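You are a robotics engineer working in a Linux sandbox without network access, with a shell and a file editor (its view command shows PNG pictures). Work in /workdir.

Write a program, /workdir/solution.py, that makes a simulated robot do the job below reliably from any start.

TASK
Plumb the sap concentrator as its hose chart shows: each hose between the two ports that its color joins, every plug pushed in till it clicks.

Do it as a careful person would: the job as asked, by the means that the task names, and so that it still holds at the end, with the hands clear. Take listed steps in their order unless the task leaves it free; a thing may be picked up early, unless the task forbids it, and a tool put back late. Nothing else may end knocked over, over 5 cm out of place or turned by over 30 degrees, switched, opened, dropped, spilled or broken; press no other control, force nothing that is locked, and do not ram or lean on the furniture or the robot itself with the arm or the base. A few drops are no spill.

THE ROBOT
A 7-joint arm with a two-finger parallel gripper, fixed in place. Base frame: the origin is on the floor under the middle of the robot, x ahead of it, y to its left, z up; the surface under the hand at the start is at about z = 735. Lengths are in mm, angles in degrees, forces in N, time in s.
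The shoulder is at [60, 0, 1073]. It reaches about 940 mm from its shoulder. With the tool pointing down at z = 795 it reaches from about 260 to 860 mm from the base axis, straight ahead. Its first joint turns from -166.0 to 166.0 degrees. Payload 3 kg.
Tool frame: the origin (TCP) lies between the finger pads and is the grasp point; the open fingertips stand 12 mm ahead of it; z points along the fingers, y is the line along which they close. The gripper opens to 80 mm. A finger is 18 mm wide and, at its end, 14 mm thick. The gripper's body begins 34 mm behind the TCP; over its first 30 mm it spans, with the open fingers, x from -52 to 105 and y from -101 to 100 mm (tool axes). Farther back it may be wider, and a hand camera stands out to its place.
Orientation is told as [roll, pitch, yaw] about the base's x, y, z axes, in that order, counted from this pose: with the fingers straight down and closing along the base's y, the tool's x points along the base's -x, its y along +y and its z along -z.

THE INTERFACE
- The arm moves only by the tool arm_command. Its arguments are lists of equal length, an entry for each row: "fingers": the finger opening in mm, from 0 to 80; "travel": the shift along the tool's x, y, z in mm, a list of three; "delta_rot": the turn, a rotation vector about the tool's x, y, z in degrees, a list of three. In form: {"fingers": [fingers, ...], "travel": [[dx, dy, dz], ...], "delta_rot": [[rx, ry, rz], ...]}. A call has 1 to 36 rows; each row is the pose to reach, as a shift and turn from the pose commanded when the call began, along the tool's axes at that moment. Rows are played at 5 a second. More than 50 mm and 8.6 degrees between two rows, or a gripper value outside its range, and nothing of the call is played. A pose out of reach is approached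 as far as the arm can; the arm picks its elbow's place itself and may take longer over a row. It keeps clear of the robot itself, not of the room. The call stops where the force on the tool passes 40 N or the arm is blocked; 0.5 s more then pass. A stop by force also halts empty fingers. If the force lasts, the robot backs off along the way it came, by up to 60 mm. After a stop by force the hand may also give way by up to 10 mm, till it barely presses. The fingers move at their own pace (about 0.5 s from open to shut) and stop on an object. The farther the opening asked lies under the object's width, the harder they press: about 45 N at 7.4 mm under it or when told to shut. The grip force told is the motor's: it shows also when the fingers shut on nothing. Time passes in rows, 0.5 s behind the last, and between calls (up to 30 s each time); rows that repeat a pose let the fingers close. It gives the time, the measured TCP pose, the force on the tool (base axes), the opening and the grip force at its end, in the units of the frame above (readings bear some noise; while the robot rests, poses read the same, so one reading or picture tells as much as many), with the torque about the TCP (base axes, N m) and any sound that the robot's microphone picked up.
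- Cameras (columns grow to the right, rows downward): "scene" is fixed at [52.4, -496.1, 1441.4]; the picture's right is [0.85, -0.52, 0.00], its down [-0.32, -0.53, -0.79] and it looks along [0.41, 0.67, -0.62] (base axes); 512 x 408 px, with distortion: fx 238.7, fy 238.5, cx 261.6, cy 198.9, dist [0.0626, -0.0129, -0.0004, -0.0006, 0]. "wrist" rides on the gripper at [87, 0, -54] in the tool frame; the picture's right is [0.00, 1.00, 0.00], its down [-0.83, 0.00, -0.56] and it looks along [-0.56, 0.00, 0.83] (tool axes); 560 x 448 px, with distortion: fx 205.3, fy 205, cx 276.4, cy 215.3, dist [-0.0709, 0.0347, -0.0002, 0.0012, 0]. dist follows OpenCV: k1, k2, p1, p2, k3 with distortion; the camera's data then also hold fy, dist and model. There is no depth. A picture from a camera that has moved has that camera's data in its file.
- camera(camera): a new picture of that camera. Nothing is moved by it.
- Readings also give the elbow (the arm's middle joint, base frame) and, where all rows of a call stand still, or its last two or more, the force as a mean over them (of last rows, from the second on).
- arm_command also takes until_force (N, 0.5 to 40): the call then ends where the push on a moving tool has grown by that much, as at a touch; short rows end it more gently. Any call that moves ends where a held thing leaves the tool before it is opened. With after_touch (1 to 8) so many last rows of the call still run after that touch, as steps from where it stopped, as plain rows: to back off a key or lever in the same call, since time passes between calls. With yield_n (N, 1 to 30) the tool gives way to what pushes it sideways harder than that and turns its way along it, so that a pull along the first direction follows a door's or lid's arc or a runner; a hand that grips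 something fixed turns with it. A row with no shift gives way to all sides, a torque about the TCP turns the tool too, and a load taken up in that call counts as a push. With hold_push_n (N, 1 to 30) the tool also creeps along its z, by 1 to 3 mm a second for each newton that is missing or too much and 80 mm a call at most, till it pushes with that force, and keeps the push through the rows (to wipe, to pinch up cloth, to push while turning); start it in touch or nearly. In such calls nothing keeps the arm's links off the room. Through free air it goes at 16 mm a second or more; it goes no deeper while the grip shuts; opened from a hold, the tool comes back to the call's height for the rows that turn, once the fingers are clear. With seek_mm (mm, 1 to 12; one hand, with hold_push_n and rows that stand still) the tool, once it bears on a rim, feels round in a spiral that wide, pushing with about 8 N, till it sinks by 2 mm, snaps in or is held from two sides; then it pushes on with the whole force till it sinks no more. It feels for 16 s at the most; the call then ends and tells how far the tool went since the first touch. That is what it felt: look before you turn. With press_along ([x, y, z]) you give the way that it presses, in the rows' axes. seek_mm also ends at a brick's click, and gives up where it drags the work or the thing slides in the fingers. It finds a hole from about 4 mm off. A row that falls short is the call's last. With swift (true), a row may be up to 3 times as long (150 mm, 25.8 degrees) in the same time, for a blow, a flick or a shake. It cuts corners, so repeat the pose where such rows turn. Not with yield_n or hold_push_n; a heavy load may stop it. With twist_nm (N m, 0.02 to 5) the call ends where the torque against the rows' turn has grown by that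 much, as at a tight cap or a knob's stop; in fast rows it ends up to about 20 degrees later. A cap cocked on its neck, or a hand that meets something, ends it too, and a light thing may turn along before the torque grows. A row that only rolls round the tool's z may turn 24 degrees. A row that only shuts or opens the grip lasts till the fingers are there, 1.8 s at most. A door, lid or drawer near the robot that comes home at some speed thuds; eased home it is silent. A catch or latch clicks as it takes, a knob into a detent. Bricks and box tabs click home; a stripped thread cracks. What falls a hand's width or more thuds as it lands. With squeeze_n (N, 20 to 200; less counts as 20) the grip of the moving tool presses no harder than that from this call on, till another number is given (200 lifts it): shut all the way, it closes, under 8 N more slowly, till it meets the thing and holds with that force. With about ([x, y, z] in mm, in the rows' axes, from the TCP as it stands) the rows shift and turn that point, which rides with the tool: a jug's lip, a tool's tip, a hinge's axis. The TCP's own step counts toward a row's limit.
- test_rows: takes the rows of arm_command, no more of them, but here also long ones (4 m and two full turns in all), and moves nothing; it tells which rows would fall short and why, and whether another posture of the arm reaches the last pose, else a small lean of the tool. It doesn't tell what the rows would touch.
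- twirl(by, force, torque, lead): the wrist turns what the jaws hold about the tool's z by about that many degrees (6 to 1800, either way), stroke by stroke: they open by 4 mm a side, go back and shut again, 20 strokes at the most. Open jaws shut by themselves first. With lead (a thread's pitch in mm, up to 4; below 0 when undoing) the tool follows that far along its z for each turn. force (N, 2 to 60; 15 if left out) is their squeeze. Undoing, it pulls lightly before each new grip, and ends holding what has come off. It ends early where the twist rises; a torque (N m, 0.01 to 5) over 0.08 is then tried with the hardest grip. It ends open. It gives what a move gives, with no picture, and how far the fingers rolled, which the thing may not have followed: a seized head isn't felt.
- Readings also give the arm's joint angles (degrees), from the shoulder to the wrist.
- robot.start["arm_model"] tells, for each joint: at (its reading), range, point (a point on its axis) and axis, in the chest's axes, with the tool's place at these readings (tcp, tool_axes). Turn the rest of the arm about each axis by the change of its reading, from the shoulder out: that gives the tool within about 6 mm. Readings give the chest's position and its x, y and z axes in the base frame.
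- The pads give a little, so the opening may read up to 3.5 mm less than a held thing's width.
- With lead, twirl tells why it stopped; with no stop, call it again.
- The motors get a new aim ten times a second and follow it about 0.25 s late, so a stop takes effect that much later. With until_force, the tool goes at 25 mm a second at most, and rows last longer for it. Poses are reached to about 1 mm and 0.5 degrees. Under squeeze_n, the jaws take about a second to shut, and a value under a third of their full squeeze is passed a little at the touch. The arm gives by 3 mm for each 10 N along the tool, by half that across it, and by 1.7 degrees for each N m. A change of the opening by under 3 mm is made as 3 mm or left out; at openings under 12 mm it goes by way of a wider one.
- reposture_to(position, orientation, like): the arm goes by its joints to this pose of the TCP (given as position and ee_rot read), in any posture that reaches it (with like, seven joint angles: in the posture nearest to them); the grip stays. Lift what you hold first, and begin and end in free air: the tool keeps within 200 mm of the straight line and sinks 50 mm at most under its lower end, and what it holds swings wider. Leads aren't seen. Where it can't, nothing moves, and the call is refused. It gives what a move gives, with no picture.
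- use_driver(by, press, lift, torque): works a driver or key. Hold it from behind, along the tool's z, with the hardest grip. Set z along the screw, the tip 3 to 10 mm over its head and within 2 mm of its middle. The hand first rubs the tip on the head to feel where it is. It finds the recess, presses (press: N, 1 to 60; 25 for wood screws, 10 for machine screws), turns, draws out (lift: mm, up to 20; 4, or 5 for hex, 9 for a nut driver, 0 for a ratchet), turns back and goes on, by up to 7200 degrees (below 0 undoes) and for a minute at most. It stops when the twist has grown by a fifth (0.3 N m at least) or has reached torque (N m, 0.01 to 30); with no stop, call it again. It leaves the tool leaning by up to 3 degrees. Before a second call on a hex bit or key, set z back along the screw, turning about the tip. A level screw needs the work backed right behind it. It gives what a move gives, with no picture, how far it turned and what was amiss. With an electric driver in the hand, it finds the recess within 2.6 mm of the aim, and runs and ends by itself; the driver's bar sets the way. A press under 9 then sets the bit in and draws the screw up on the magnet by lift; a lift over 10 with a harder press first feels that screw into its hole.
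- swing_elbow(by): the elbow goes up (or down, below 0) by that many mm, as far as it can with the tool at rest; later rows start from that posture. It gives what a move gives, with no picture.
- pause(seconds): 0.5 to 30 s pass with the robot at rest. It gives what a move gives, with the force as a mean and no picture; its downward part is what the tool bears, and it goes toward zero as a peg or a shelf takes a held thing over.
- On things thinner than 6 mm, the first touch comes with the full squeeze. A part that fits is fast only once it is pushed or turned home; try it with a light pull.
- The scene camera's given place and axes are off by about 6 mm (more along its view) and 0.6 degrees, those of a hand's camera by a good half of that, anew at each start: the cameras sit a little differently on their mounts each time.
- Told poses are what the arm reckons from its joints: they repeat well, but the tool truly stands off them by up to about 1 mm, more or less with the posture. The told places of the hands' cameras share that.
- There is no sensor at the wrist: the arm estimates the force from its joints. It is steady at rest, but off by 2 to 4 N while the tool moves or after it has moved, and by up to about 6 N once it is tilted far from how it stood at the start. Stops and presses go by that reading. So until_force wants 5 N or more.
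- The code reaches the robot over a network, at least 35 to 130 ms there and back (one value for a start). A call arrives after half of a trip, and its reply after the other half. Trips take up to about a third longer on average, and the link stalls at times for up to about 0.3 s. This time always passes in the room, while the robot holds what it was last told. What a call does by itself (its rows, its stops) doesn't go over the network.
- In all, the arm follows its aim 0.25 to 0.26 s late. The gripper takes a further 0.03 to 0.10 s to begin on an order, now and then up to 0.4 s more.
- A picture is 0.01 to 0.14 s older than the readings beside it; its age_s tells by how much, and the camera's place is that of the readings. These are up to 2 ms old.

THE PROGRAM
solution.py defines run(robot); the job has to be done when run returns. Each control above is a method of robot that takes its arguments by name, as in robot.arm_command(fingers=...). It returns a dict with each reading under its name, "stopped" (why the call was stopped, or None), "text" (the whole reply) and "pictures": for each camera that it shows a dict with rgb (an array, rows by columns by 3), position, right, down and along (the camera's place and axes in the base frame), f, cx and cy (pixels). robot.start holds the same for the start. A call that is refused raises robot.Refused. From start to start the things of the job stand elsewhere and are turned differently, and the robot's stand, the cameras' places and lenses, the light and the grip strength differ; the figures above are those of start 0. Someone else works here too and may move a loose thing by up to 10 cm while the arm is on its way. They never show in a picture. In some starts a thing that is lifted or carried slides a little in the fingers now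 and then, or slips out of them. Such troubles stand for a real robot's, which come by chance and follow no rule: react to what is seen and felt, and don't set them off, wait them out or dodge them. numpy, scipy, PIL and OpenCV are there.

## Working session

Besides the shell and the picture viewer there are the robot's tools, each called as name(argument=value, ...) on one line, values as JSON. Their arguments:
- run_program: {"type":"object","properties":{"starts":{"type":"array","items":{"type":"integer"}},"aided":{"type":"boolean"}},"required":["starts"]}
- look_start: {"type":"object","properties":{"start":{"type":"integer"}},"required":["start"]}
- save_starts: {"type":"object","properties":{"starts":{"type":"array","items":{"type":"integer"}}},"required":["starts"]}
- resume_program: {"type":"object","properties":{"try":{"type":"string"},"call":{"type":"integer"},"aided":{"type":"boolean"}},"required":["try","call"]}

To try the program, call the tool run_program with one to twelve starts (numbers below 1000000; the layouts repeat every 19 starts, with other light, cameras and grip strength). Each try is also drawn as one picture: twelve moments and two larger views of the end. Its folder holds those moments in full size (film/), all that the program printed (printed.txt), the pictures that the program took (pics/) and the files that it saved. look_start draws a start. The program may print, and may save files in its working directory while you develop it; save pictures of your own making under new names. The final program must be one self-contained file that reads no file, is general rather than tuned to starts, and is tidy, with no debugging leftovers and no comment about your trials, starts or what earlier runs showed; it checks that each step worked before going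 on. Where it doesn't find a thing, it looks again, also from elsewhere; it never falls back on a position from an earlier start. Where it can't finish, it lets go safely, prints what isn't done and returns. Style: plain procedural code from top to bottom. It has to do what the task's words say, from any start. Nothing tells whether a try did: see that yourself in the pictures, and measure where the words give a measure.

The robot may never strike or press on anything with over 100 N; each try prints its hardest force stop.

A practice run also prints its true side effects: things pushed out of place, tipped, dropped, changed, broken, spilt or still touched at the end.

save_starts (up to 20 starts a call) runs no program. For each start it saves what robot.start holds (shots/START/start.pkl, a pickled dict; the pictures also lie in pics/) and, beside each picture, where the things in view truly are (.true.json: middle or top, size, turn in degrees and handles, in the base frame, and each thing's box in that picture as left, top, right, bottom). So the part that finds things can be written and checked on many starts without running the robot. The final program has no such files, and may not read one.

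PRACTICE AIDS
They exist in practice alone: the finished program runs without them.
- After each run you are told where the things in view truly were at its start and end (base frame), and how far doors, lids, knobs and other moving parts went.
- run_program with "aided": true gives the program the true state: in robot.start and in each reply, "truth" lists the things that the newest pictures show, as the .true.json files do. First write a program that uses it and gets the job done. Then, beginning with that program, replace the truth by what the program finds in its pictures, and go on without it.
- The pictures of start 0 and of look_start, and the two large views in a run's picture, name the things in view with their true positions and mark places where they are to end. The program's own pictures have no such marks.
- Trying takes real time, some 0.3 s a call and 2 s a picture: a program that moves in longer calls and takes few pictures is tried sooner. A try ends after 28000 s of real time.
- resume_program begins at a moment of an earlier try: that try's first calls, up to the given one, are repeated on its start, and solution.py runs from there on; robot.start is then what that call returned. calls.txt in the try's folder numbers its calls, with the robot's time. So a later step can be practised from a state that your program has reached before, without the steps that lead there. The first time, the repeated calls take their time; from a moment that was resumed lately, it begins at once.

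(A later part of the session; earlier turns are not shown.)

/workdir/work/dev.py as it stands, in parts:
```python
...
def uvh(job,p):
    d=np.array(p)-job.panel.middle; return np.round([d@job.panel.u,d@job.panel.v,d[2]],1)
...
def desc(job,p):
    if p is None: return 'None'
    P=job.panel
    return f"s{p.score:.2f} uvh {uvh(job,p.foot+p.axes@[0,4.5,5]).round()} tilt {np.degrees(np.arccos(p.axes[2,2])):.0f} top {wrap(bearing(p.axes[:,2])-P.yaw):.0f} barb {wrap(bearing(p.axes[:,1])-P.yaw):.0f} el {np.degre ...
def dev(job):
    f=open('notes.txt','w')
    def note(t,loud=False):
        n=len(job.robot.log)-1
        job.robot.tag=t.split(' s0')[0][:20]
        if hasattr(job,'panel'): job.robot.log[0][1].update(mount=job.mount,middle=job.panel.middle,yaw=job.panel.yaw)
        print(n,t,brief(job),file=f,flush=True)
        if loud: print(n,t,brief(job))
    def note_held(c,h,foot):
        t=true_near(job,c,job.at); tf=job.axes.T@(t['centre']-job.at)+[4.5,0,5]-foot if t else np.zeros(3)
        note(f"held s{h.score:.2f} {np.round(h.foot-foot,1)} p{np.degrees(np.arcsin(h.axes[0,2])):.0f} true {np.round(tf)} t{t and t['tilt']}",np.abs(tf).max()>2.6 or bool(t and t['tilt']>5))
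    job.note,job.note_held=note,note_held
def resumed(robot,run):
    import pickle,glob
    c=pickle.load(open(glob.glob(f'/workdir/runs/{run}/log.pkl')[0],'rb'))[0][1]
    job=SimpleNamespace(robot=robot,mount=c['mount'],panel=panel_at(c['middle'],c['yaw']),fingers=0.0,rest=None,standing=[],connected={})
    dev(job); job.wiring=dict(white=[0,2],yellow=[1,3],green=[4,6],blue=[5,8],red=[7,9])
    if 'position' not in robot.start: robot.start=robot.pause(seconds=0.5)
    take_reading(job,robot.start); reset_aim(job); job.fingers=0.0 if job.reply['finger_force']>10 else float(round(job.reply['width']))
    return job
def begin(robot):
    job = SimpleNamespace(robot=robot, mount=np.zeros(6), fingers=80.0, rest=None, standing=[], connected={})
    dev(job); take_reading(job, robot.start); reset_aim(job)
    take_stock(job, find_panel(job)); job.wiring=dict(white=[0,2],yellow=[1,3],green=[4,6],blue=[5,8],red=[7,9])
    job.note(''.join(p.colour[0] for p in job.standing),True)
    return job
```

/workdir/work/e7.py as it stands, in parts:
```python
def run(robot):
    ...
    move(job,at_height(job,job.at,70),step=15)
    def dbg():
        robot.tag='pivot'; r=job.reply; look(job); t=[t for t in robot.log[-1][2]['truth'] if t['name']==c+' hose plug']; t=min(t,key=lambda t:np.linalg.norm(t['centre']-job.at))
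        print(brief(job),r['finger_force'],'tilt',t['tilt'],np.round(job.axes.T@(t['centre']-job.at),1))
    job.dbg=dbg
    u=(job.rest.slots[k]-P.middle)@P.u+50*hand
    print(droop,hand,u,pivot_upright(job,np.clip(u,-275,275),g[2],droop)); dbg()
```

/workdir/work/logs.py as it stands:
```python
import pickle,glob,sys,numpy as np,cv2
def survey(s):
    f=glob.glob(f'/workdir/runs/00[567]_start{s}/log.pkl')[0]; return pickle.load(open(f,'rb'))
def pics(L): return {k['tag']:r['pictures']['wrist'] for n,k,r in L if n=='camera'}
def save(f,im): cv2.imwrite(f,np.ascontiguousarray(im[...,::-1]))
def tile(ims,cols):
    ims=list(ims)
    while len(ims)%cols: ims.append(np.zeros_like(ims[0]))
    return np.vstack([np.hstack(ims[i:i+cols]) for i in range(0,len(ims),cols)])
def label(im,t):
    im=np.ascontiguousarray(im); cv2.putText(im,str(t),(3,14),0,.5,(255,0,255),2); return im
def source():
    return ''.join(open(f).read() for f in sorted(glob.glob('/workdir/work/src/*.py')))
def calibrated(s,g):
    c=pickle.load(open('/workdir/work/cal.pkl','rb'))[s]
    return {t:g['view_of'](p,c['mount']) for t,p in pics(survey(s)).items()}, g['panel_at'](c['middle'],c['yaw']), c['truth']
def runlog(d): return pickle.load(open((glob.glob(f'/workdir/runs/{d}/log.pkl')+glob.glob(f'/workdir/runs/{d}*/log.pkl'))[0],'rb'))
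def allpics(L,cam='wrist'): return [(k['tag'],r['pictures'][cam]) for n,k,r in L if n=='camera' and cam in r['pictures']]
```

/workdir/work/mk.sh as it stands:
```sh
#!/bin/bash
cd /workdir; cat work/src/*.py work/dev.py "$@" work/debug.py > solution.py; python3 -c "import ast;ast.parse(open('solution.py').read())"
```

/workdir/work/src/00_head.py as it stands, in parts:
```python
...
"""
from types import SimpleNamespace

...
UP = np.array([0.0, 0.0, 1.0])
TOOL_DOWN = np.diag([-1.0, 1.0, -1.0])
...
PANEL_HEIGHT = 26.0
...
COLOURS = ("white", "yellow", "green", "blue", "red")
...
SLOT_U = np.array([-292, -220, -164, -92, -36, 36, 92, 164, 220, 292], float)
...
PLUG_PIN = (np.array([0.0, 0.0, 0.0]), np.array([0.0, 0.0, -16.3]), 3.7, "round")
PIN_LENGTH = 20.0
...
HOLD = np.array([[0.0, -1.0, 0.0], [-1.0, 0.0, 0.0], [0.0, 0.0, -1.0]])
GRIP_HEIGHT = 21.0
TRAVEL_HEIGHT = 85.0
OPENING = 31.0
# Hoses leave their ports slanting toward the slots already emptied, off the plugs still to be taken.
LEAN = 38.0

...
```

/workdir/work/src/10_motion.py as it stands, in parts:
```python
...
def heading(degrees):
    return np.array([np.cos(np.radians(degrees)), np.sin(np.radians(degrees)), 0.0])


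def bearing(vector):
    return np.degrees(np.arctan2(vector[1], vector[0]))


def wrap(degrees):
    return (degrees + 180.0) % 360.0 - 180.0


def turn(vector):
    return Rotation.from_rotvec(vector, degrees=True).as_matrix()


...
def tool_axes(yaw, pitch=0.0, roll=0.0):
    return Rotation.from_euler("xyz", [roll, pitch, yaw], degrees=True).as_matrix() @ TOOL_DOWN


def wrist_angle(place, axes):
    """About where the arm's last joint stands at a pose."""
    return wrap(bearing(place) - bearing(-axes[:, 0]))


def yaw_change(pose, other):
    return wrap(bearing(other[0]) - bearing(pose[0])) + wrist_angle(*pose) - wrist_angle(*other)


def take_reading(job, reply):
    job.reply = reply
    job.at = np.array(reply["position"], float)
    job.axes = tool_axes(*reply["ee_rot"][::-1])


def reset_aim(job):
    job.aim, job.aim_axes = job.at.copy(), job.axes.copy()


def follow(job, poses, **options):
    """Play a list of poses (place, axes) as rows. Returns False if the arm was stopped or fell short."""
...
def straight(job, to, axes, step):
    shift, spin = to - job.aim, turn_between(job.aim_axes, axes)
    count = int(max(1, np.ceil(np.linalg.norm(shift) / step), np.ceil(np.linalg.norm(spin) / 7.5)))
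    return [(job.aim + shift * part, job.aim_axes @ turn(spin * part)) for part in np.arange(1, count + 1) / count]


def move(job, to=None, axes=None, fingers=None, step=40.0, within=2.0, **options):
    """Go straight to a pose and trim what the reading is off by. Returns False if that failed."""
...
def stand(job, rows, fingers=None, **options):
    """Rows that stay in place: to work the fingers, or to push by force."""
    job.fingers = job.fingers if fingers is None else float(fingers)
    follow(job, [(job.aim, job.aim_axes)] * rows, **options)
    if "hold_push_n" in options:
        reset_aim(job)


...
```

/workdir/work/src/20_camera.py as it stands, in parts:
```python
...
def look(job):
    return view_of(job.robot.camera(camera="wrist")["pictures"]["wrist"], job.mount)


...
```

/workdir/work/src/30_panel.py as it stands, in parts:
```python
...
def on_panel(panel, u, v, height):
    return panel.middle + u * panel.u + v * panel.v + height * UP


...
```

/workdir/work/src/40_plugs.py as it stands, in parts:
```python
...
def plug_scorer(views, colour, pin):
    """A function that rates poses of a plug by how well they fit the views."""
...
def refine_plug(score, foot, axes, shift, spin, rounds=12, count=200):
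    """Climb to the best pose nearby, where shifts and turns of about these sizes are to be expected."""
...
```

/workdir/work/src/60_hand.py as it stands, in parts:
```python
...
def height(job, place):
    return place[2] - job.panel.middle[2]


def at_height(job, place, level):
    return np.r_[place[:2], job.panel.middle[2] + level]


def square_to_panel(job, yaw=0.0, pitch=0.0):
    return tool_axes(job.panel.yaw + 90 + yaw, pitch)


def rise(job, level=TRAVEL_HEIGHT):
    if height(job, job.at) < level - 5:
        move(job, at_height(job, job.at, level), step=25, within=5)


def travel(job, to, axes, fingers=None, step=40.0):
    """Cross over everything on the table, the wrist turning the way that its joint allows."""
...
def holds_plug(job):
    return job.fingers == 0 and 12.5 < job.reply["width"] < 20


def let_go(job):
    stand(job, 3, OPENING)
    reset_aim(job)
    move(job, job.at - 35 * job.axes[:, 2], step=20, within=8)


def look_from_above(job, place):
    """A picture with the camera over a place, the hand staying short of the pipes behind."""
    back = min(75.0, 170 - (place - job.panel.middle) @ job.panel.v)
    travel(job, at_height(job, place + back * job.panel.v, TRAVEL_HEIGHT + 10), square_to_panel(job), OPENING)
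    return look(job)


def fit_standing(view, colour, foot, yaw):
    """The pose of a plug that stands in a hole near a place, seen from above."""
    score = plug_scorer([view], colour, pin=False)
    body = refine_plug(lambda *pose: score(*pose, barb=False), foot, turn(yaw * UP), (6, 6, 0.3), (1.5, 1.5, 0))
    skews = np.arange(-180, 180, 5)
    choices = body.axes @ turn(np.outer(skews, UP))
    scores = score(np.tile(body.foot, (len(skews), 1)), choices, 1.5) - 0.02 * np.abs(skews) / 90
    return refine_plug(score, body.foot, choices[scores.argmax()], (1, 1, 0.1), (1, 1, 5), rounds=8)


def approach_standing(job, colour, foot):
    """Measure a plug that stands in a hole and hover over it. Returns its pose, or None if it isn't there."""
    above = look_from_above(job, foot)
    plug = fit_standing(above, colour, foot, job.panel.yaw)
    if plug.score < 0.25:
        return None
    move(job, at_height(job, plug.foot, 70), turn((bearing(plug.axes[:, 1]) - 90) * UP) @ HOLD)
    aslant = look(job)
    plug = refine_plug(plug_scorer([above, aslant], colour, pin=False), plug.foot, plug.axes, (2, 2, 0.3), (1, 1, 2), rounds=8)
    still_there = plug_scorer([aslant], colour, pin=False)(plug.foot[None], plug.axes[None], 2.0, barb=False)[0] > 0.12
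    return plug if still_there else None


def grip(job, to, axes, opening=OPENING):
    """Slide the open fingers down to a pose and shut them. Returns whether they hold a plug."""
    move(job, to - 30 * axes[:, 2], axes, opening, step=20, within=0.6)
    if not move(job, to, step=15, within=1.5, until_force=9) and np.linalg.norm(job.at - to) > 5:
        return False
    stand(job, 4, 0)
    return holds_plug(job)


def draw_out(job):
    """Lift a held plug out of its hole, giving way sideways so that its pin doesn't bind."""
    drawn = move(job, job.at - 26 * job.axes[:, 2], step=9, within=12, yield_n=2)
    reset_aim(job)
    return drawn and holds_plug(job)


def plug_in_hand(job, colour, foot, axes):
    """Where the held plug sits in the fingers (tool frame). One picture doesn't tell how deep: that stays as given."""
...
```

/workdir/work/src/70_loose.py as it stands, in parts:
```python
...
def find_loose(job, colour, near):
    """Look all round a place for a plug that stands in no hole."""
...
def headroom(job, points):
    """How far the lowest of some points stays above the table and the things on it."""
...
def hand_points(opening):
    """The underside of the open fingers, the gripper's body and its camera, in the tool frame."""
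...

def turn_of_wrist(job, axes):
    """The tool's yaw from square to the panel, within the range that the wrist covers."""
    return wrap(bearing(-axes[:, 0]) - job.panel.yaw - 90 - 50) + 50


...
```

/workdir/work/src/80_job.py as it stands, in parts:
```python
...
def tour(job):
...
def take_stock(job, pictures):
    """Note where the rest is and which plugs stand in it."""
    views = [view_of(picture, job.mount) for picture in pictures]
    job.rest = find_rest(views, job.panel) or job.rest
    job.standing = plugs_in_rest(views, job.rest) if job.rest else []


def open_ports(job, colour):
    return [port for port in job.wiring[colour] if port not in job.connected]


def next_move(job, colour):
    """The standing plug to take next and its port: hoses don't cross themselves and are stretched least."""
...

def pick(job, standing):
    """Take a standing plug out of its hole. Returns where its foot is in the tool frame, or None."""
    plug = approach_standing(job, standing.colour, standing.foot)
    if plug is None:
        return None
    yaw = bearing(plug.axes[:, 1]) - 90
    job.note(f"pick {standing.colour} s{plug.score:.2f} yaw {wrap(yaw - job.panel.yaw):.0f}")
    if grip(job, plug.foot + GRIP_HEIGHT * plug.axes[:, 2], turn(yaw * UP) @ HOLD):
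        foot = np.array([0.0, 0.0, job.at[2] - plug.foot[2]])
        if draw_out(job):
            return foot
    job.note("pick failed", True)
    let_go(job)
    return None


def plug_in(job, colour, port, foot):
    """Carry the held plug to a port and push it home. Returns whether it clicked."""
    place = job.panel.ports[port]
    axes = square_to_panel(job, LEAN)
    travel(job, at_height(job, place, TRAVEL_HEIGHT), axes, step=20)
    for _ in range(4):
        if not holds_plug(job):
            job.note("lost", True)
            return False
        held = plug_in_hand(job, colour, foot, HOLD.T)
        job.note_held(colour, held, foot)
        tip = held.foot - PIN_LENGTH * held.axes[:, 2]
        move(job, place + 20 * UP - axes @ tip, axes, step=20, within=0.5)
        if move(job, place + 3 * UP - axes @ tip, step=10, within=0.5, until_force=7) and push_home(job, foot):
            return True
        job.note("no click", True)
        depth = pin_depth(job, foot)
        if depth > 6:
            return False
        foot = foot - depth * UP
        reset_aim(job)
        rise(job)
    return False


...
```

run_program(starts=[2,4,5,14], aided=true)

```text
start 2: the program ran to its end; ended at 77 s after 58 calls; force stops 0; side effects: none; picture: runs/017_start2/film.png
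truly, at the start (base frame, mm): white hose middle [337.0, 624.0, 750.0]; white hose plug middle [258.0, 606.0, 766.0], turned -46.0 degrees; white hose plug middle [308.0, 554.0, 766.0], turned -46.0 degrees; yellow hose middle [427.0, 532.0, 751.0]; yellow hose plug middle [347.0, 514.0, 766.0], turned -46.0 degrees; yellow hose plug middle [397.0, 462.0, 766.0], turned -46.0 degrees; green hose middle [516.0, 441.0, 750.0]; green hose plug middle [436.0, 421.0, 766.0], turned -46.0 degrees; green hose plug middle [485.0, 369.0, 766.0], turned -46.0 degrees; blue hose middle [605.0, 349.0, 750.0]; blue hose plug middle [524.0, 329.0, 766.0], turned -46.0 degrees; blue hose plug middle [574.0, 277.0, 766.0], turned -46.0 degrees; red hose middle [694.0, 236.0, 769.0]; red hose plug middle [613.0, 236.0, 766.0], turned -50.0 degrees; red hose plug middle [694.0, 141.0, 745.0], turned -49.0 degrees; hose rest middle [457.0, 392.0, 748.0], turned -46.0 degrees
truly, at the end (base frame, mm): white hose middle [334.0, 622.0, 750.0]; white hose plug middle [255.0, 603.0, 766.0], turned -47.0 degrees; white hose plug middle [305.0, 552.0, 766.0], turned -46.0 degrees; yellow hose middle [425.0, 531.0, 751.0]; yellow hose plug middle [345.0, 512.0, 766.0], turned -47.0 degrees; yellow hose plug middle [395.0, 460.0, 766.0], turned -47.0 degrees; green hose middle [516.0, 440.0, 750.0]; green hose plug middle [434.0, 420.0, 766.0], turned -47.0 degrees; green hose plug middle [484.0, 369.0, 766.0], turned -47.0 degrees; blue hose middle [605.0, 349.0, 750.0]; blue hose plug middle [523.0, 329.0, 766.0], turned -47.0 degrees; blue hose plug middle [574.0, 277.0, 766.0], turned -47.0 degrees; red hose middle [712.0, 226.0, 765.0]; red hose plug middle [613.0, 237.0, 766.0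], turned -53.0 degrees; red hose plug middle [750.0, 124.0, 747.0], turned 6.0 degrees; hose rest middle [456.0, 392.0, 748.0], turned -46.0 degrees
14 wwyyggbbr t=15.4 uvh=[-306.8   75.4  159.2] w=80.0 F=[-0.5, 1.1, -0.9]  
[204.1 101.6  46.5]
a [290.  91. 170.] [-0.5, 2.4, -2.9] [([339.0, 131.0, -5.0], 110, 2)]
b [300.  71. 251.] [-0.2, 1.1, -3.6] [([342.0, 141.0, 37.0], 125, 32)]
c [300.  71. 321.] [0.6, 1.7, -2.7] [([348.0, 142.0, 108.0], 124, 33)]
d [360.  19. 320.] [-1.4, 1.9, -2.0] [([413.0, 91.0, 110.0], 123, 32)]
e [360.  20. 250.] [-0.7, 1.3, -0.4] [([414.0, 95.0, 40.0], 124, 34)]
f [329.  24. 200.] [-0.1, 0.6, -0.8] [([388.0, 95.0, -1.0], 121, 27)]
g [205. 101. 101.] [-0.3, 0.8, -1.2] [([380.0, 123.0, -14.0], 81, 35)]
h [204. 101.  47.] [0.2, 1.0, -0.7] [([380.0, 124.0, -13.0], 76, 45)]
51 in t=69.9 uvh=[204.1 101.3  21.3] w=16.6 F=[-1.4, 1.3, 9.4]  mean force: [-0.86, 0.41, 6.27] the tool went since the first touch: [-0.1, 0.1, -0.2]
i [340. 101. 140.] [-1.7, 1.4, -1.7] [([205.0, 107.0, 5.0], 1, -8)]

start 4: the program ran to its end; ended at 81 s after 62 calls; force stops 0; side effects: none; picture: runs/017_start4/film.png
truly, at the start (base frame, mm): white hose middle [353.0, 623.0, 751.0]; white hose plug middle [244.0, 630.0, 745.0], turned -160.0 degrees; white hose plug middle [320.0, 545.0, 766.0], turned -50.0 degrees; yellow hose middle [443.0, 539.0, 751.0]; yellow hose plug middle [359.0, 506.0, 766.0], turned -45.0 degrees; yellow hose plug middle [410.0, 455.0, 766.0], turned -45.0 degrees; green hose middle [533.0, 448.0, 751.0]; green hose plug middle [450.0, 415.0, 766.0], turned -45.0 degrees; green hose plug middle [501.0, 365.0, 766.0], turned -45.0 degrees; blue hose middle [624.0, 358.0, 751.0]; blue hose plug middle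 [540.0, 325.0, 766.0], turned -45.0 degrees; blue hose plug middle [591.0, 274.0, 766.0], turned -45.0 degrees; red hose middle [714.0, 267.0, 751.0]; red hose plug middle [631.0, 234.0, 766.0], turned -45.0 degrees; red hose plug middle [682.0, 184.0, 766.0], turned -45.0 degrees
truly, at the end (base frame, mm): white hose middle [334.0, 645.0, 753.0]; white hose plug middle [221.0, 682.0, 754.0], turned 141.0 degrees; white hose plug middle [319.0, 547.0, 766.0], turned -36.0 degrees; yellow hose middle [443.0, 539.0, 751.0]; yellow hose plug middle [359.0, 506.0, 766.0], turned -45.0 degrees; yellow hose plug middle [410.0, 455.0, 766.0], turned -45.0 degrees; green hose middle [533.0, 448.0, 751.0]; green hose plug middle [450.0, 416.0, 766.0], turned -45.0 degrees; green hose plug middle [501.0, 365.0, 766.0], turned -45.0 degrees; blue hose middle [624.0, 357.0, 751.0]; blue hose plug middle [540.0, 325.0, 766.0], turned -45.0 degrees; blue hose plug middle [591.0, 274.0, 766.0], turned -45.0 degrees; red hose middle [714.0, 267.0, 751.0]; red hose plug middle [631.0, 235.0, 766.0], turned -45.0 degrees; red hose plug middle [682.0, 183.0, 766.0], turned -45.0 degrees; hose rest middle [472.0, 387.0, 748.0], turned -45.0 degrees
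16 wyyggbbrr t=18.4 uvh=[-309.3   82.8  160. ] w=79.9 F=[2.6, 1.0, -0.9]  
[-221.3   62.4   46.7]
a [-291.   52.  170.] [0.1, 1.0, -1.1] [([-335.0, 77.0, -12.0], 84, -163)]
b [-301.   32.  250.] [0.7, 0.8, -1.1] [([-338.0, 101.0, 14.0], 64, -169)]
c [-301.   32.  320.] [1.1, 2.3, -2.3] [([-339.0, 112.0, 81.0], 61, -174)]
d [-359.   20.  320.] [1.0, 0.2, 0.1] [([-402.0, 91.0, 85.0], 64, -170)]
e [-360.   20.  250.] [0.4, 1.0, -1.1] [([-405.0, 94.0, 15.0], 63, -171)]
f [-330.   26.  200.] [1.4, -0.4, 0.1] [([-388.0, 93.0, -9.0], 68, -166)]
g [-221.   63.  100.] [1.4, 0.6, 0.8] [([-384.0, 96.0, -13.0], 85, 177)]
h [-222.   63.   47.] [2.2, -0.4, 0.3] [([-387.0, 94.0, -8.0], 94, 165)]
55 in t=74.2 uvh=[-221.4   62.7   21.1] w=16.5 F=[2.1, -0.6, 8.6]  mean force: [1.35, 0.39, 6.44] the tool went since the first touch: [0.2, 0.1, -0.3]
i [-340.  100.  140.] [0.8, 0.4, 0.1] [([-387.0, 94.0, -7.0], 86, -174)]

start 5: the program ran to its end; ended at 80 s after 59 calls; force stops 0; side effects: none; picture: runs/017_start5/film.png
truly, at the start (base frame, mm): white hose middle [281.0, 771.0, 751.0]; white hose plug middle [198.0, 738.0, 766.0], turned -45.0 degrees; white hose plug middle [249.0, 687.0, 766.0], turned -45.0 degrees; yellow hose middle [372.0, 680.0, 751.0]; yellow hose plug middle [288.0, 648.0, 766.0], turned -45.0 degrees; yellow hose plug middle [339.0, 597.0, 766.0], turned -45.0 degrees; green hose middle [462.0, 590.0, 751.0]; green hose plug middle [379.0, 557.0, 766.0], turned -45.0 degrees; green hose plug middle [430.0, 506.0, 766.0], turned -45.0 degrees; blue hose middle [553.0, 499.0, 751.0]; blue hose plug middle [469.0, 467.0, 766.0], turned -45.0 degrees; blue hose plug middle [520.0, 416.0, 766.0], turned -45.0 degrees; red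 hose middle [627.0, 342.0, 759.0]; red hose plug middle [561.0, 376.0, 766.0], turned -52.0 degrees; red hose plug middle [619.0, 283.0, 743.0], turned 96.0 degrees
truly, at the end (base frame, mm): white hose middle [281.0, 771.0, 751.0]; white hose plug middle [198.0, 739.0, 766.0], turned -45.0 degrees; white hose plug middle [249.0, 688.0, 766.0], turned -46.0 degrees; yellow hose middle [372.0, 681.0, 751.0]; yellow hose plug middle [288.0, 648.0, 766.0], turned -46.0 degrees; yellow hose plug middle [339.0, 597.0, 766.0], turned -46.0 degrees; green hose middle [463.0, 590.0, 751.0]; green hose plug middle [379.0, 558.0, 766.0], turned -46.0 degrees; green hose plug middle [430.0, 507.0, 766.0], turned -46.0 degrees; blue hose middle [554.0, 500.0, 751.0]; blue hose plug middle [470.0, 468.0, 766.0], turned -46.0 degrees; blue hose plug middle [521.0, 417.0, 766.0], turned -46.0 degrees; red hose middle [628.0, 339.0, 759.0]; red hose plug middle [562.0, 377.0, 766.0], turned -55.0 degrees; red hose plug middle [618.0, 281.0, 743.0], turned -96.0 degrees; hose rest middle [401.0, 529.0, 748.0], turned -45.0 degrees
15 wwyyggbbr t=18.4 uvh=[-306.    77.2  160.6] w=80.0 F=[0.1, 0.3, 1.1]  out of reach, approached as far as the arm can: row 1 (row 1: the arm is stretched; short by 5.0 mm and 0.0 degrees)
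[218.5  63.3  47.1]
a [290.  52. 170.] [-0.3, 0.4, -0.2] [([336.0, 93.0, -4.0], 106, -7)]
b [300.  32. 250.] [-0.3, 0.3, -0.2] [([356.0, 75.0, 73.0], 104, 0)]
c [300.  32. 320.] [-0.8, -0.1, 0.3] [([362.0, 80.0, 144.0], 102, 1)]
d [359.  19. 320.] [0.6, 0.0, 0.2] [([419.0, 63.0, 143.0], 103, 1)]
e [360.  19. 250.] [0.1, -0.4, 0.7] [([419.0, 63.0, 74.0], 103, 0)]
f [329.  24. 200.] [-0.2, 0.4, -0.5] [([392.0, 68.0, 25.0], 103, 1)]
g [218.  63. 100.] [0.2, -0.2, -0.1] [([336.0, 83.0, 2.0], 90, -30)]
h [218.  63.  47.] [-0.2, 0.8, 0.9] [([334.0, 82.0, -3.0], 80, -134)]
52 in t=73.0 uvh=[218.7  63.2  21.2] w=16.6 F=[1.0, -1.4, 7.8]  mean force: [-0.06, -0.03, 7.38] the tool went since the first touch: [-0.2, 0.0, -0.3]
i [340. 100. 140.] [-0.1, -0.3, 0.1] [([221.0, 69.0, 5.0], 4, -10)]

start 14: the program ran to its end; ended at 80 s after 58 calls; force stops 0; side effects: none; picture: runs/017_start14/film.png
truly, at the start (base frame, mm): white hose middle [257.0, 545.0, 768.0]; white hose plug middle [318.0, 477.0, 766.0], turned -20.0 degrees; yellow hose middle [443.0, 468.0, 751.0]; yellow hose plug middle [359.0, 435.0, 766.0], turned -45.0 degrees; yellow hose plug middle [410.0, 384.0, 766.0], turned -45.0 degrees; green hose middle [533.0, 377.0, 751.0]; green hose plug middle [450.0, 345.0, 766.0], turned -45.0 degrees; green hose plug middle [501.0, 294.0, 766.0], turned -45.0 degrees; blue hose middle [624.0, 287.0, 751.0]; blue hose plug middle [540.0, 254.0, 766.0], turned -45.0 degrees; blue hose plug middle [591.0, 203.0, 766.0], turned -45.0 degrees; red hose middle [714.0, 196.0, 751.0]; red hose plug middle [631.0, 164.0, 766.0], turned -45.0 degrees; red hose plug middle [682.0, 113.0, 766.0], turned -45.0 degrees; hose rest middle [472.0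, 316.0, 748.0], turned -45.0 degrees
truly, at the end (base frame, mm): white hose middle [256.0, 543.0, 770.0]; white hose plug middle [222.0, 533.0, 743.0], turned -75.0 degrees; white hose plug middle [319.0, 477.0, 766.0], turned -18.0 degrees; yellow hose middle [445.0, 467.0, 751.0]; yellow hose plug middle [360.0, 436.0, 766.0], turned -46.0 degrees; yellow hose plug middle [411.0, 384.0, 766.0], turned -46.0 degrees; green hose middle [535.0, 377.0, 751.0]; green hose plug middle [451.0, 345.0, 766.0], turned -46.0 degrees; green hose plug middle [501.0, 294.0, 766.0], turned -46.0 degrees; blue hose middle [625.0, 286.0, 751.0]; blue hose plug middle [541.0, 254.0, 766.0], turned -46.0 degrees; blue hose plug middle [592.0, 203.0, 766.0], turned -46.0 degrees; red hose middle [715.0, 195.0, 751.0]; red hose plug middle [631.0, 163.0, 766.0], turned -45.0 degrees; red hose plug middle [682.0, 112.0, 766.0], turned -45.0 degrees; hose rest middle [473.0, 316.0, 748.0], turned -45.0 degrees
14 wyyggbbrr t=17.5 uvh=[-312.1   83.1  159.9] w=80.0 F=[1.2, 1.0, 0.0]  
[-220.9   63.    45.5]
a [-290.   53.  170.] [0.4, 0.2, -0.8] [([-330.0, 44.0, -15.0], 90, 145)]
b [-301.   33.  250.] [0.9, -0.3, -0.4] [([-341.0, 69.0, 63.0], 68, 160)]
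c [-301.   33.  320.] [0.5, 0.4, -2.1] [([-366.0, 81.0, 141.0], 75, 162)]
d [-361.   20.  320.] [0.9, -1.8, -0.4] [([-429.0, 68.0, 141.0], 76, 160)]
e [-361.   20.  250.] [-0.1, -0.8, 0.5] [([-429.0, 68.0, 71.0], 76, 160)]
f [-331.   25.  200.] [-0.6, -0.3, 0.7] [([-381.0, 80.0, 19.0], 70, 175)]
g [-222.   63.  100.] [0.9, -0.1, 0.5] [([-328.0, 88.0, -4.0], 102, 49)]
h [-220.   63.   46.] [0.9, -0.8, -1.0] [([-335.0, 60.0, -6.0], 110, 39)]
51 in t=72.8 uvh=[-220.    62.5   20.6] w=16.6 F=[1.7, 0.1, 8.2]  mean force: [-0.05, -0.58, 7.04] the tool went since the first touch: [0.2, -0.7, -0.3]
i [-340.  101.  141.] [0.1, -0.2, -0.4] [([-331.0, 39.0, -18.0], 90, -30)]
```

```bash
cd /workdir
python3 - <<'E'
import sys; sys.path.insert(0,'/workdir/work')
from logs import *
import collections
C=collections.Counter()
for d in glob.glob('/workdir/runs/01[0367]*'):
    L=runlog(d.split('/')[-1])
    for i,(n,k,r) in enumerate(L):
        if 'seek_mm' in k:
            key=((r['stopped'] or '')[:50],k['hold_push_n'],str(r.get('heard')),'touch' if 'the tool went since the first touch' in r else '-')
            C[key]+=1
            if C[key]<=2: print(key,r.get('the tool went since the first touch'),round(r['clock']-L[i-1][2]['clock'],1))
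        elif r.get('heard'): C[('other',str({q for q in k if q not in('fingers','travel','delta_rot','tag')}),r['heard'])]+=1
for k,v in C.items(): print(v,k)
print([k for k in L[51][2].keys()]); print(L[0][2]['arm_model'])
E
```

```text
('stopped in row 2: it sank and bears again, or is h', 30, 'snap', 'touch') [0.0, -0.1, -13.3] 4.3
('stopped in row 2: it sank and bears again, or is h', 30, 'snap', 'touch') [0.7, 1.3, -13.4] 4.8
('stopped in row 2: it sank and bears again, or is h', 30, 'None', 'touch') [-0.6, -1.4, -2.1] 8.6
('', 30, 'None', 'touch') [0.4, 0.9, -0.1] 17.6
('stopped in row 2: the force on the tool passed its', 30, 'snap', 'touch') [4.1, 3.4, -20.3] 16.1
('stopped in row 2: it sank and bears again, or is h', 30, 'None', 'touch') [-0.7, -0.1, -9.2] 8.7Traceback (most recent call last):
  File "<stdin>", line 11, in <module>
KeyError: 'clock'
```

```bash
cd /workdir; python3 - <<'E'
import sys; sys.path.insert(0,'/workdir/work')
from logs import *
import collections
C=collections.Counter()
for d in glob.glob('/workdir/runs/01[367]*'):
    L=runlog(d.split('/')[-1])
    for i,(n,k,r) in enumerate(L):
        if 'seek_mm' in k:
            key=((r['stopped'] or '')[18:50],k['hold_push_n'],str(r.get('heard')),'touch' if 'the tool went since the first touch' in r else '-')
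            C[key]+=1
            if C[key]<=3: print(key,r.get('the tool went since the first touch'),round(r['clock']-L[i-1][2].get('clock',0),1))
        elif r.get('heard'): C[('other',str({q for q in k if q not in('fingers','travel','delta_rot','tag')}),r['heard'])]+=1
for k,v in C.items(): print(v,k)
print([k for k in L[51][2].keys()]); print([j['range'] for j in L[0][2]['arm_model']['joints']] if 'joints' in L[0][2]['arm_model'] else L[0][2]['arm_model'])
E
```

```text
('it sank and bears again, or is h', 30, 'snap', 'touch') [0.0, -0.1, -13.3] 4.3
('it sank and bears again, or is h', 30, 'snap', 'touch') [0.7, 1.3, -13.4] 4.8
('it sank and bears again, or is h', 30, 'snap', 'touch') [0.0, -0.1, -13.6] 5.3
('it sank and bears again, or is h', 30, 'None', 'touch') [-0.6, -1.4, -2.1] 8.6
('it sank and bears again, or is h', 30, 'None', 'touch') [-0.7, -0.1, -9.2] 8.7
('it sank and bears again, or is h', 30, 'None', 'touch') [-0.4, 0.1, -16.5] 3.5
('', 10, 'None', 'touch') [0.2, 0.1, -0.3] 74.2
('', 10, 'None', 'touch') [-0.1, 0.1, -0.2] 69.9
('', 10, 'None', 'touch') [-0.2, 0.0, -0.3] 73.0
('the force on the tool passed its', 30, 'snap', 'touch') [-0.2, -0.6, -13.0] 5.4
('the force on the tool passed its', 30, 'snap', 'touch') [0.2, -0.5, -13.2] 4.6
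96 ('it sank and bears again, or is h', 30, 'snap', 'touch')
6 ('it sank and bears again, or is h', 30, 'None', 'touch')
3 ('other', "{'hold_push_n', 'yield_n'}", 'snap')
4 ('', 10, 'None', 'touch')
2 ('the force on the tool passed its', 30, 'snap', 'touch')
['stopped', 'text', 'clock', 'position', 'ee_rot', 'wrist_force', 'moment', 'width', 'finger_force', 'joint angles', 'elbow', "joints allow a turn about the tool's z of", 'chest position', 'chest axes', 'truth', 'pictures']
{'at': [49.37, 1.73, 1.84, 130.37, -0.09, 47.88, 51.34], 'range': [[-164.0, 164.0], [-99.0, 99.0], [-164.0, 164.0], [6.0, 174.0], [-164.0, 164.0], [-33.0, 179.0], [-209.0, 119.0]], 'point': [[60.0, 0.0, 0.0], [60.0, 0.0, 0.0], [66.2, 7.2, 315.9], [117.9, 71.5, 313.4], [330.9, 336.8, 117.2], [330.9, 336.8, 117.2], [386.0, 405.5, 10.2]], 'axis': [[0.0, 0.0, 1.0], [-0.7589, 0.6512, 0.0], [0.0196, 0.0229, 0.9995], [-0.7794, 0.6265, 0.001], [0.4644, 0.5787, -0.6704], [-0.7801, 0.6257, -0.0002], [0.0004, 0.0002, -1.0]], 'slides': [False, False, False, False, False, False, False], 'tcp': [386.0, 405.5, -89.8], 'tool_axes': [[-1.0, 0.0013, -0.0004], [0.0013, 1.0, 0.0002], [0.0004, 0.0002, -1.0]]}
```

```bash
cd /workdir
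python3 - <<'E'
s=open('work/src/10_motion.py').read()
s=s.replace('''    """About where the arm's last joint stands at a pose."""
    return wrap(bearing(place) - bearing(-axes[:, 0]))''','''    """About how far the arm's last joint stands from the middle of its range at a pose."""
    return wrap(bearing(place) - bearing(-axes[:, 0]) + 45)''')
s=s.replace('''    job.reply = reply
''','''    job.reply = reply
    job.clicked = job.clicked or "snap" in str(reply.get("heard"))
''')
open('work/src/10_motion.py','w').write(s)

s=open('work/src/00_head.py').read()
s=s.replace("OPENING = 31.0\n","OPENING = 31.0\nWRIST_LIMIT = 158.0\n")
s=s.replace("LEAN = 38.0","BARB_BEARING = 128.0")
open('work/src/00_head.py','w').write(s)

s=open('work/src/60_hand.py').read()
a=s.index('def fit_standing')
s=s[:a]+'''def fit_standing(view, colour, foot, yaw):
    """The pose of a plug that stands in a hole near a place, seen from above."""
    score = plug_scorer([view], colour, pin=False)
    body = refine_plug(lambda *pose: score(*pose, barb=False), foot, turn(yaw * UP), (6, 6, 0.3), (1.5, 1.5, 0))
    skews = np.arange(-180, 180, 5)
    choices = body.axes @ turn(np.outer(skews, UP))
    scores = score(np.tile(body.foot, (len(skews), 1)), choices, 1.5) - 0.02 * np.abs(skews) / 90
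    return refine_plug(score, body.foot, choices[scores.argmax()], (1, 1, 0.1), (1, 1, 5), rounds=8)


def fit_in_hole(views, colour, foot, axes):
    """The pose of a plug in or on a hole, seen from several sides. It counts as seated unless raised fits clearly better."""
    score = plug_scorer(views, colour, pin=False)
    seated = refine_plug(score, foot, axes, (2, 2, 0.3), (1, 1, 2), rounds=8)
    raised = max((refine_plug(score, foot + lift * UP, axes, (3, 3, 3), (5, 5, 4), rounds=8) for lift in (5, 11, 17)),
                 key=lambda plug: plug.score)
    return raised if raised.foot[2] > foot[2] + 2.5 and raised.score > seated.score + 0.04 else seated


def approach_standing(job, colour, hole):
    """Measure a plug that stands in a hole and hover over it. Returns its pose, or None if it isn't there."""
    above = look_from_above(job, hole)
    plug = fit_standing(above, colour, hole, job.panel.yaw)
    if plug.score < 0.2:
        return None
    travel(job, at_height(job, plug.foot, TRAVEL_HEIGHT - 5), upright_grasp(plug))
    aslant = look(job)
    plug = fit_in_hole([above, aslant], colour, plug.foot, plug.axes)
    still_there = plug_scorer([aslant], colour, pin=False)(plug.foot[None], plug.axes[None], 2.0, barb=False)[0] > 0.12
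    return plug if still_there and plug.score > 0.25 else None


def upright_grasp(plug):
    """The tool's axes for taking an upright plug by the flats beside its barb."""
    axes = turn((bearing(plug.axes[:, 1]) - 90) * UP) @ HOLD
    return axes if abs(wrist_angle(plug.foot, axes)) < WRIST_LIMIT else turn(180 * UP) @ axes


def grip(job, to, axes, aside=np.zeros(3)):
    """Slide the open fingers down to a pose, last of all in from aside, and shut them. Returns whether they hold a plug."""
    move(job, to + aside - 35 * axes[:, 2], axes, OPENING, step=20, within=0.6, until_force=15)
    if not move(job, to + aside, axes, step=15, within=1.5, until_force=9) and np.linalg.norm(job.at - to - aside) > 4:
        return False
    if aside.any():
        move(job, job.aim - aside, until_force=9)
    stand(job, 4, 0)
    return holds_plug(job)


def draw_out(job):
    """Lift a held plug out of its hole, giving way sideways so that its pin doesn't bind."""
    drawn = move(job, job.at - 26 * job.axes[:, 2], step=9, within=12, yield_n=2)
    reset_aim(job)
    return drawn and holds_plug(job)


def plug_in_hand(job, colour, hold):
    """How the held plug sits in the fingers (tool frame). One picture doesn't tell how deep: that stays as given."""
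    score = plug_scorer([look(job)], colour, pin=True)
    slant = np.abs(hold.axes.T @ [0, 2.0, 0])
    return refine_plug(lambda feet, turned, margin: score(job.at + feet @ job.axes.T, job.axes @ turned, margin, barb=False),
                       hold.foot, hold.axes, (4, 1.5, 0), (0.5, 2, 0))


def pin_depth(job, hold):
    """How far the held plug's pin reaches below the top of the panel and the rest."""
    return PIN_LENGTH - height(job, job.at + job.axes @ hold.foot)


def find_hole(job, colour, hold, hole, axes, force):
    """Carry the held plug to a hole and feel its pin in. Returns whether it went in."""
    job.clicked = False
    travel(job, at_height(job, hole, TRAVEL_HEIGHT), axes, step=20)
    for _ in range(4):
        if not holds_plug(job):
            break
        seen = plug_in_hand(job, colour, hold)
        job.note_held(colour, seen, hold.foot)
        touch = hole - axes @ (seen.foot - PIN_LENGTH * seen.axes[:, 2])
        move(job, touch + 20 * UP, axes, step=20, within=0.5)
        if move(job, touch + 3 * UP, step=10, within=0.5, until_force=7) and holds_plug(job):
            stand(job, 2, hold_push_n=force, seek_mm=4)
            if job.clicked or "it sank" in job.reply["text"] or pin_depth(job, hold) > 4:
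                return True
        job.note("missed", True)
        hold = SimpleNamespace(foot=hold.foot - pin_depth(job, hold) * UP, axes=hold.axes)
        reset_aim(job)
        rise(job)
    job.note("lost", True)
    return False


def rock_in(job):
    """Push on while circling the plug's top a little, which frees a pin that binds."""
    arm, poses = height(job, job.at) + 4, []
    for tilt in [2.0 * heading(angle) for angle in range(0, 1080, 45)] + [np.zeros(3)]:
        axes = job.axes @ turn(tilt)
        poses.append((job.at + arm * (job.axes[:, 2] - axes[:, 2]), axes))
    follow(job, poses, hold_push_n=30, yield_n=2)
    reset_aim(job)


def push_home(job):
    """Push a plug whose pin is in its port till it clicks. Returns whether it did."""
    for harder in (False, False, True):
        if job.clicked or not holds_plug(job):
            break
        if harder:
            follow(job, straight(job, job.aim - 18 * UP, job.aim_axes, 1.5))
        else:
            rock_in(job)
    return job.clicked

'''
s=s.replace('''    slant = np.abs(hold.axes.T @ [0, 2.0, 0])\n''','')
open('work/src/60_hand.py','w').write(s)

s=open('work/src/70_loose.py').read()
a=s.index('def turn_of_wrist')
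s=s[:a]+'''def hand_fits(job, place, axes, opening=OPENING, margin=0.5):
    return abs(wrist_angle(place, axes)) < WRIST_LIMIT and headroom(job, place + hand_points(opening) @ axes.T) > margin


def pinches(job, plug):
    """Tool poses that have room to take a loose plug by two flats, the most promising first.

    Beside the barb the fingers take the whole body; on other flats they pinch the end above the barb.
    `slant` is how far the pin will point off the fingers, toward the camera.
    """
    options = []
    for yaw, pitch, roll in product(range(0, 360, 6), (0, 12, -12, 24, -24), (0, 7, -7, 14, -14)):
        axes = tool_axes(yaw, pitch, roll)
        flat = 45 * round(bearing(axes[:, 1] @ plug.axes) / 45)
        normal = plug.axes @ heading(flat)
        held = axes.T @ turn(np.degrees(np.cross(normal, axes[:, 1]))) @ plug.axes
        misfit = np.degrees(np.arccos(min(normal @ axes[:, 1], 1.0)))
        slant = np.degrees(np.arctan2(-held[0, 2], -held[2, 2]))
        if misfit < 20 and abs(slant) < 100:
            cost = 1.5 * misfit + 0.4 * abs(slant) + 0.2 * abs(pitch) + 0.8 * abs(roll) + 15 * bool(flat % 180)
            options.append((cost, axes, held, slant, flat % 180 == 0))
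    for cost, axes, held, slant, deep in sorted(options, key=lambda option: option[0])[:80]:
        along = GRIP_HEIGHT if deep else 24.0
        for depth in np.arange(0.0 if deep else 5.5, 8.1, 1.25):
            pivot = np.array([0.0 if deep else 4.0 * np.clip(slant / 45, -1, 1), 0.0, depth])
            place = plug.foot + along * plug.axes[:, 2] - axes @ pivot
            if hand_fits(job, place, axes):
                yield SimpleNamespace(cost=cost + depth, place=place, axes=axes, slant=slant, pivot=pivot, along=along,
                                      barb=turn([0, -slant, 0]) @ held[:, 1], aside=5.0 * (not deep) * plug.axes[:, 2] * [1, 1, 0])
                break


def pivot_pose(job, pinch, wall, part, gap=0.0):
    """The tool's pose partway through righting a plug: its tip stays on a wall while its top swings over it."""
    u, v, inward = wall
    inward, side = heading(job.panel.yaw + inward), np.sign(pinch.slant)
    lean = np.clip(abs(pinch.slant) - 50, 0, 20 if side > 0 else 30)
    tilt = np.radians((abs(pinch.slant) - lean + 3) * max(1 - part / 0.7, 0) - 3)
    axes = turn(lean * min(1, 2 - 2 * part) * np.cross(UP, inward)) @ tool_axes(bearing(-side * inward))
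    tip = on_panel(job.panel, u, v, 13 - PANEL_HEIGHT) - (PLUG_PIN[2] + gap) * inward
    return tip + (pinch.along - PLUG_PIN[1][2]) * (np.cos(tilt) * UP - np.sin(tilt) * inward) - axes @ pinch.pivot, axes


def port_pose(job, port, barb, start):
    """The tool's pose over a port that points the barb the usual way, as far as hose and wrist allow, and its drawback."""
    options = []
    for off in range(-180, 180, 5):
        pose = port, tool_axes(job.panel.yaw + BARB_BEARING + off - bearing(TOOL_DOWN @ barb))
        if abs(wrist_angle(*pose)) < WRIST_LIMIT:
            twist = abs(yaw_change(start, pose))
            options.append((0.3 * abs(off) + 0.1 * twist + max(twist - 110, 0), pose[1]))
    return min(options, key=lambda option: option[0])


def plan_righting(job, plug, port, partner):
    """The best pinch for a loose plug, with the wall to right it on if it needs that, or None."""
    plans = []
    for pinch in pinches(job, plug):
        start = pinch.place, pinch.axes
        cost, pinch.at_port = port_pose(job, port, pinch.barb, start)
        if abs(pinch.slant) <= 12:
            plans.append((pinch.cost + cost, pinch, None))
            continue
        for wall in WALLS:
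            place, axes = pivot_pose(job, pinch, wall, 0.0)
            twist = max(abs(yaw_change(start, (place, axes))), abs(yaw_change((place, axes), (port, pinch.at_port))))
            span = np.linalg.norm(place + 60 * axes @ pinch.barb - partner)
            strain = 0.2 * twist + max(twist - 110, 0) + 0.5 * max(span - 140, 0) + 0.1 * np.linalg.norm(place - pinch.place)
            plans.append((pinch.cost + cost + strain + 20, pinch, wall))
    for cost, pinch, wall in sorted(plans, key=lambda plan: plan[0]):
        if wall is None or all(hand_fits(job, *pivot_pose(job, pinch, wall, part), 18, 3) for part in (0.0, 0.4, 1.0)):
            job.note(f"plan {cost:.0f} pinch {pinch.cost:.0f} slant {pinch.slant:.0f} {pinch.pivot} {pinch.along} wall {wall}", True)
            return pinch, wall
    return None


def pivot_upright(job, pinch, wall):
    """Turn a pinched plug pin down in the fingers by pushing its tip against a wall."""
    place, axes = pivot_pose(job, pinch, wall, 0.0, gap=10)
    travel(job, at_height(job, place, TRAVEL_HEIGHT), axes, step=20)
    job.dbg()
    move(job, place, step=15, within=1, until_force=12)
    path = [pivot_pose(job, pinch, wall, part) for part in np.r_[np.linspace(0, 1, 24), 1]]
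    for i in range(0, 25, 5):
        done = holds_plug(job) and follow(job, path[i:i+5], until_force=25)
        job.dbg()
    move(job, *pivot_pose(job, pinch, wall, 1.0, gap=10))
    return done and holds_plug(job)


def pick_loose(job, plug, port, partner):
    """Take up a loose plug and bring it upright. Returns how it sits in the fingers and the tool's axes for its port, or None."""
    plan = plan_righting(job, plug, port, partner)
    if plan is None:
        return None
    pinch, wall = plan
    travel(job, at_height(job, pinch.place, TRAVEL_HEIGHT), pinch.axes, OPENING)
    ok = grip(job, pinch.place, pinch.axes, pinch.aside)
    job.dbg()
    if ok and (wall is None or pivot_upright(job, pinch, wall)):
        slant = turn([0, 0.0 if wall else pinch.slant, 0])
        axes = slant @ np.column_stack([np.cross(pinch.barb, -UP), pinch.barb, -UP])
        return SimpleNamespace(foot=pinch.pivot - pinch.along * axes[:, 2], axes=axes), pinch.at_port @ slant.T
    let_go(job)
    return None


def lay_in_the_open(job, partner):
    """Lift a hose by its standing plug and set that down one slot farther out, so that the loose end lies free."""
    side = np.sign((partner.foot - job.rest.middle) @ job.rest.u)
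    slot = job.rest.middle + side * SLOT_U[-1] * job.rest.u
    hold = pick(job, partner)
    if hold is None:
        return
    axes = square_to_panel(job)
    travel(job, at_height(job, slot, 300), axes, step=15)
    for u, v, level in ((365, 10, 300), (365, 10, 150)):
        move(job, on_panel(job.panel, side * u, v, level), step=12, within=10)
    if find_hole(job, partner.colour, hold, slot, axes, 10):
        job.standing.append(SimpleNamespace(colour=partner.colour, foot=slot, score=1.0))
    let_go(job)

'''
open('work/src/70_loose.py','w').write(s)
s=open('work/src/00_head.py').read()
s=s.replace("from types import","from itertools import product\nfrom types import")
s=s.rstrip()+'''
# Upright faces that a plug can be righted against: u, v and the bearing into the face.
WALLS = ([(u, -68, 90) for u in range(-270, 271, 30)] + [(u, 19, -90) for u in range(-270, 271, 30)]
         + [(side * 368, v, 90 + side * 90) for side in (-1, 1) for v in range(-10, 171, 30)])


'''
open('work/src/00_head.py','w').write(s)
s=open('work/src/80_job.py').read()
a,b=s.index('def pick('),s.index('def run')
s=s[:a]+'''def pick(job, standing):
    """Take a standing plug out of its hole. Returns how it sits in the fingers, or None."""
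    job.standing = [plug for plug in job.standing if plug is not standing]
    plug = approach_standing(job, standing.colour, standing.foot)
    if plug is None:
        job.note("not there", True)
        return None
    axes = upright_grasp(plug)
    job.note(f"pick {standing.colour} s{plug.score:.2f} yaw {wrap(bearing(plug.axes[:, 1]) - 90 - job.panel.yaw):.0f} h{height(job, plug.foot):.0f}", height(job, plug.foot) > 2)
    if grip(job, plug.foot + GRIP_HEIGHT * plug.axes[:, 2], axes):
        hold = SimpleNamespace(foot=(job.at[2] - plug.foot[2]) * UP, axes=axes.T @ turn((bearing(plug.axes[:, 1]) - 90) * UP))
        if draw_out(job):
            return hold
    job.note("pick failed", True)
    let_go(job)
    return None


def connect(job, colour):
    """Bring one more plug of a colour into its port."""
    ports = open_ports(job, colour)
    standing = [plug for plug in job.standing if plug.colour == colour]
    if len(standing) >= len(ports):
        plug, port = next_move(job, colour)
        hold = pick(job, plug)
        axes = hold and port_pose(job, job.panel.ports[port], hold.axes[:, 1], (job.at, job.axes))[1]
    else:
        partner = standing[0].foot if standing else job.panel.ports[sum(job.wiring[colour]) - ports[0]]
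        plug = find_loose(job, colour, partner)
        job.note(f"loose {colour} {desc(job, plug)}", True)
        if plug is None:
            return
        port = min(ports, key=lambda port: np.linalg.norm(job.panel.ports[port] - plug.foot))
        if standing and not plan_righting(job, plug, job.panel.ports[port], partner):
            lay_in_the_open(job, standing[0])
            return
        hold, axes = pick_loose(job, plug, job.panel.ports[port], partner) or (None, None)
    if hold:
        if find_hole(job, colour, hold, job.panel.ports[port], axes, 30):
            if push_home(job):
                job.connected[port] = colour
            else:
                job.standing.append(SimpleNamespace(colour=colour, foot=job.panel.ports[port], score=1.0))
        job.note(f"port {port} {job.clicked} d{pin_depth(job, hold):.1f}", not job.clicked)
        let_go(job)
        if job.clicked:
            return
    take_stock(job, tour(job))


'''+s[b:]
s=s.replace("connected={})","connected={}, clicked=False)")
open('work/src/80_job.py','w').write(s)
s=open('work/dev.py').read()
s=s.replace("connected={})","connected={},clicked=False)").replace("    job.note,job.note_held=note,note_held","""    def dbg():
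        job.robot.tag='dbg'; r=job.reply; look(job); T=[t for t in job.robot.log[-1][2].get('truth',[]) if 'plug' in t['name']]
        t=min(T,key=lambda t:np.linalg.norm(t['centre']-job.at)) if T else dict(tilt=None,centre=job.at)
        print('  ',len(job.robot.log)-1,uvh(job,job.at).round(),r['width'],r['wrist_force'],(r['stopped'] or '')[18:50],'tilt',t['tilt'],np.round(job.axes.T@(t['centre']-job.at)))
    job.note,job.note_held,job.dbg=note,note_held,dbg""")
s=s.replace("tf=job.axes.T@(t['centre']-job.at)+[4.5,0,5]-foot","tf=job.axes.T@(t['centre']-job.at)-h.axes@[0,4.5,5]-foot").replace("np.arcsin(h.axes[0,2])","np.arcsin(h.axes[0,2])").replace("np.abs(tf).max()>2.6 or bool(t and t['tilt']>5)","np.abs(tf).max()>4.6 or bool(t and t['tilt']>6)")
open('work/dev.py','w').write(s)
E
cat > work/e10.py <<'E'
def run(robot):
    job=begin(robot); P=job.panel
    c=[c for c in COLOURS if sum(p.colour==c for p in job.standing)==1][0]
    for _ in range(5):
        if open_ports(job,c): connect(job,c)
    travel(job,on_panel(P,np.sign(job.wiring[c][0]-3)*280,100,140),square_to_panel(job),80); job.note(f'end {job.connected}',True); look(job)
E
work/mk.sh work/e10.py
```

```text
(no output)
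```

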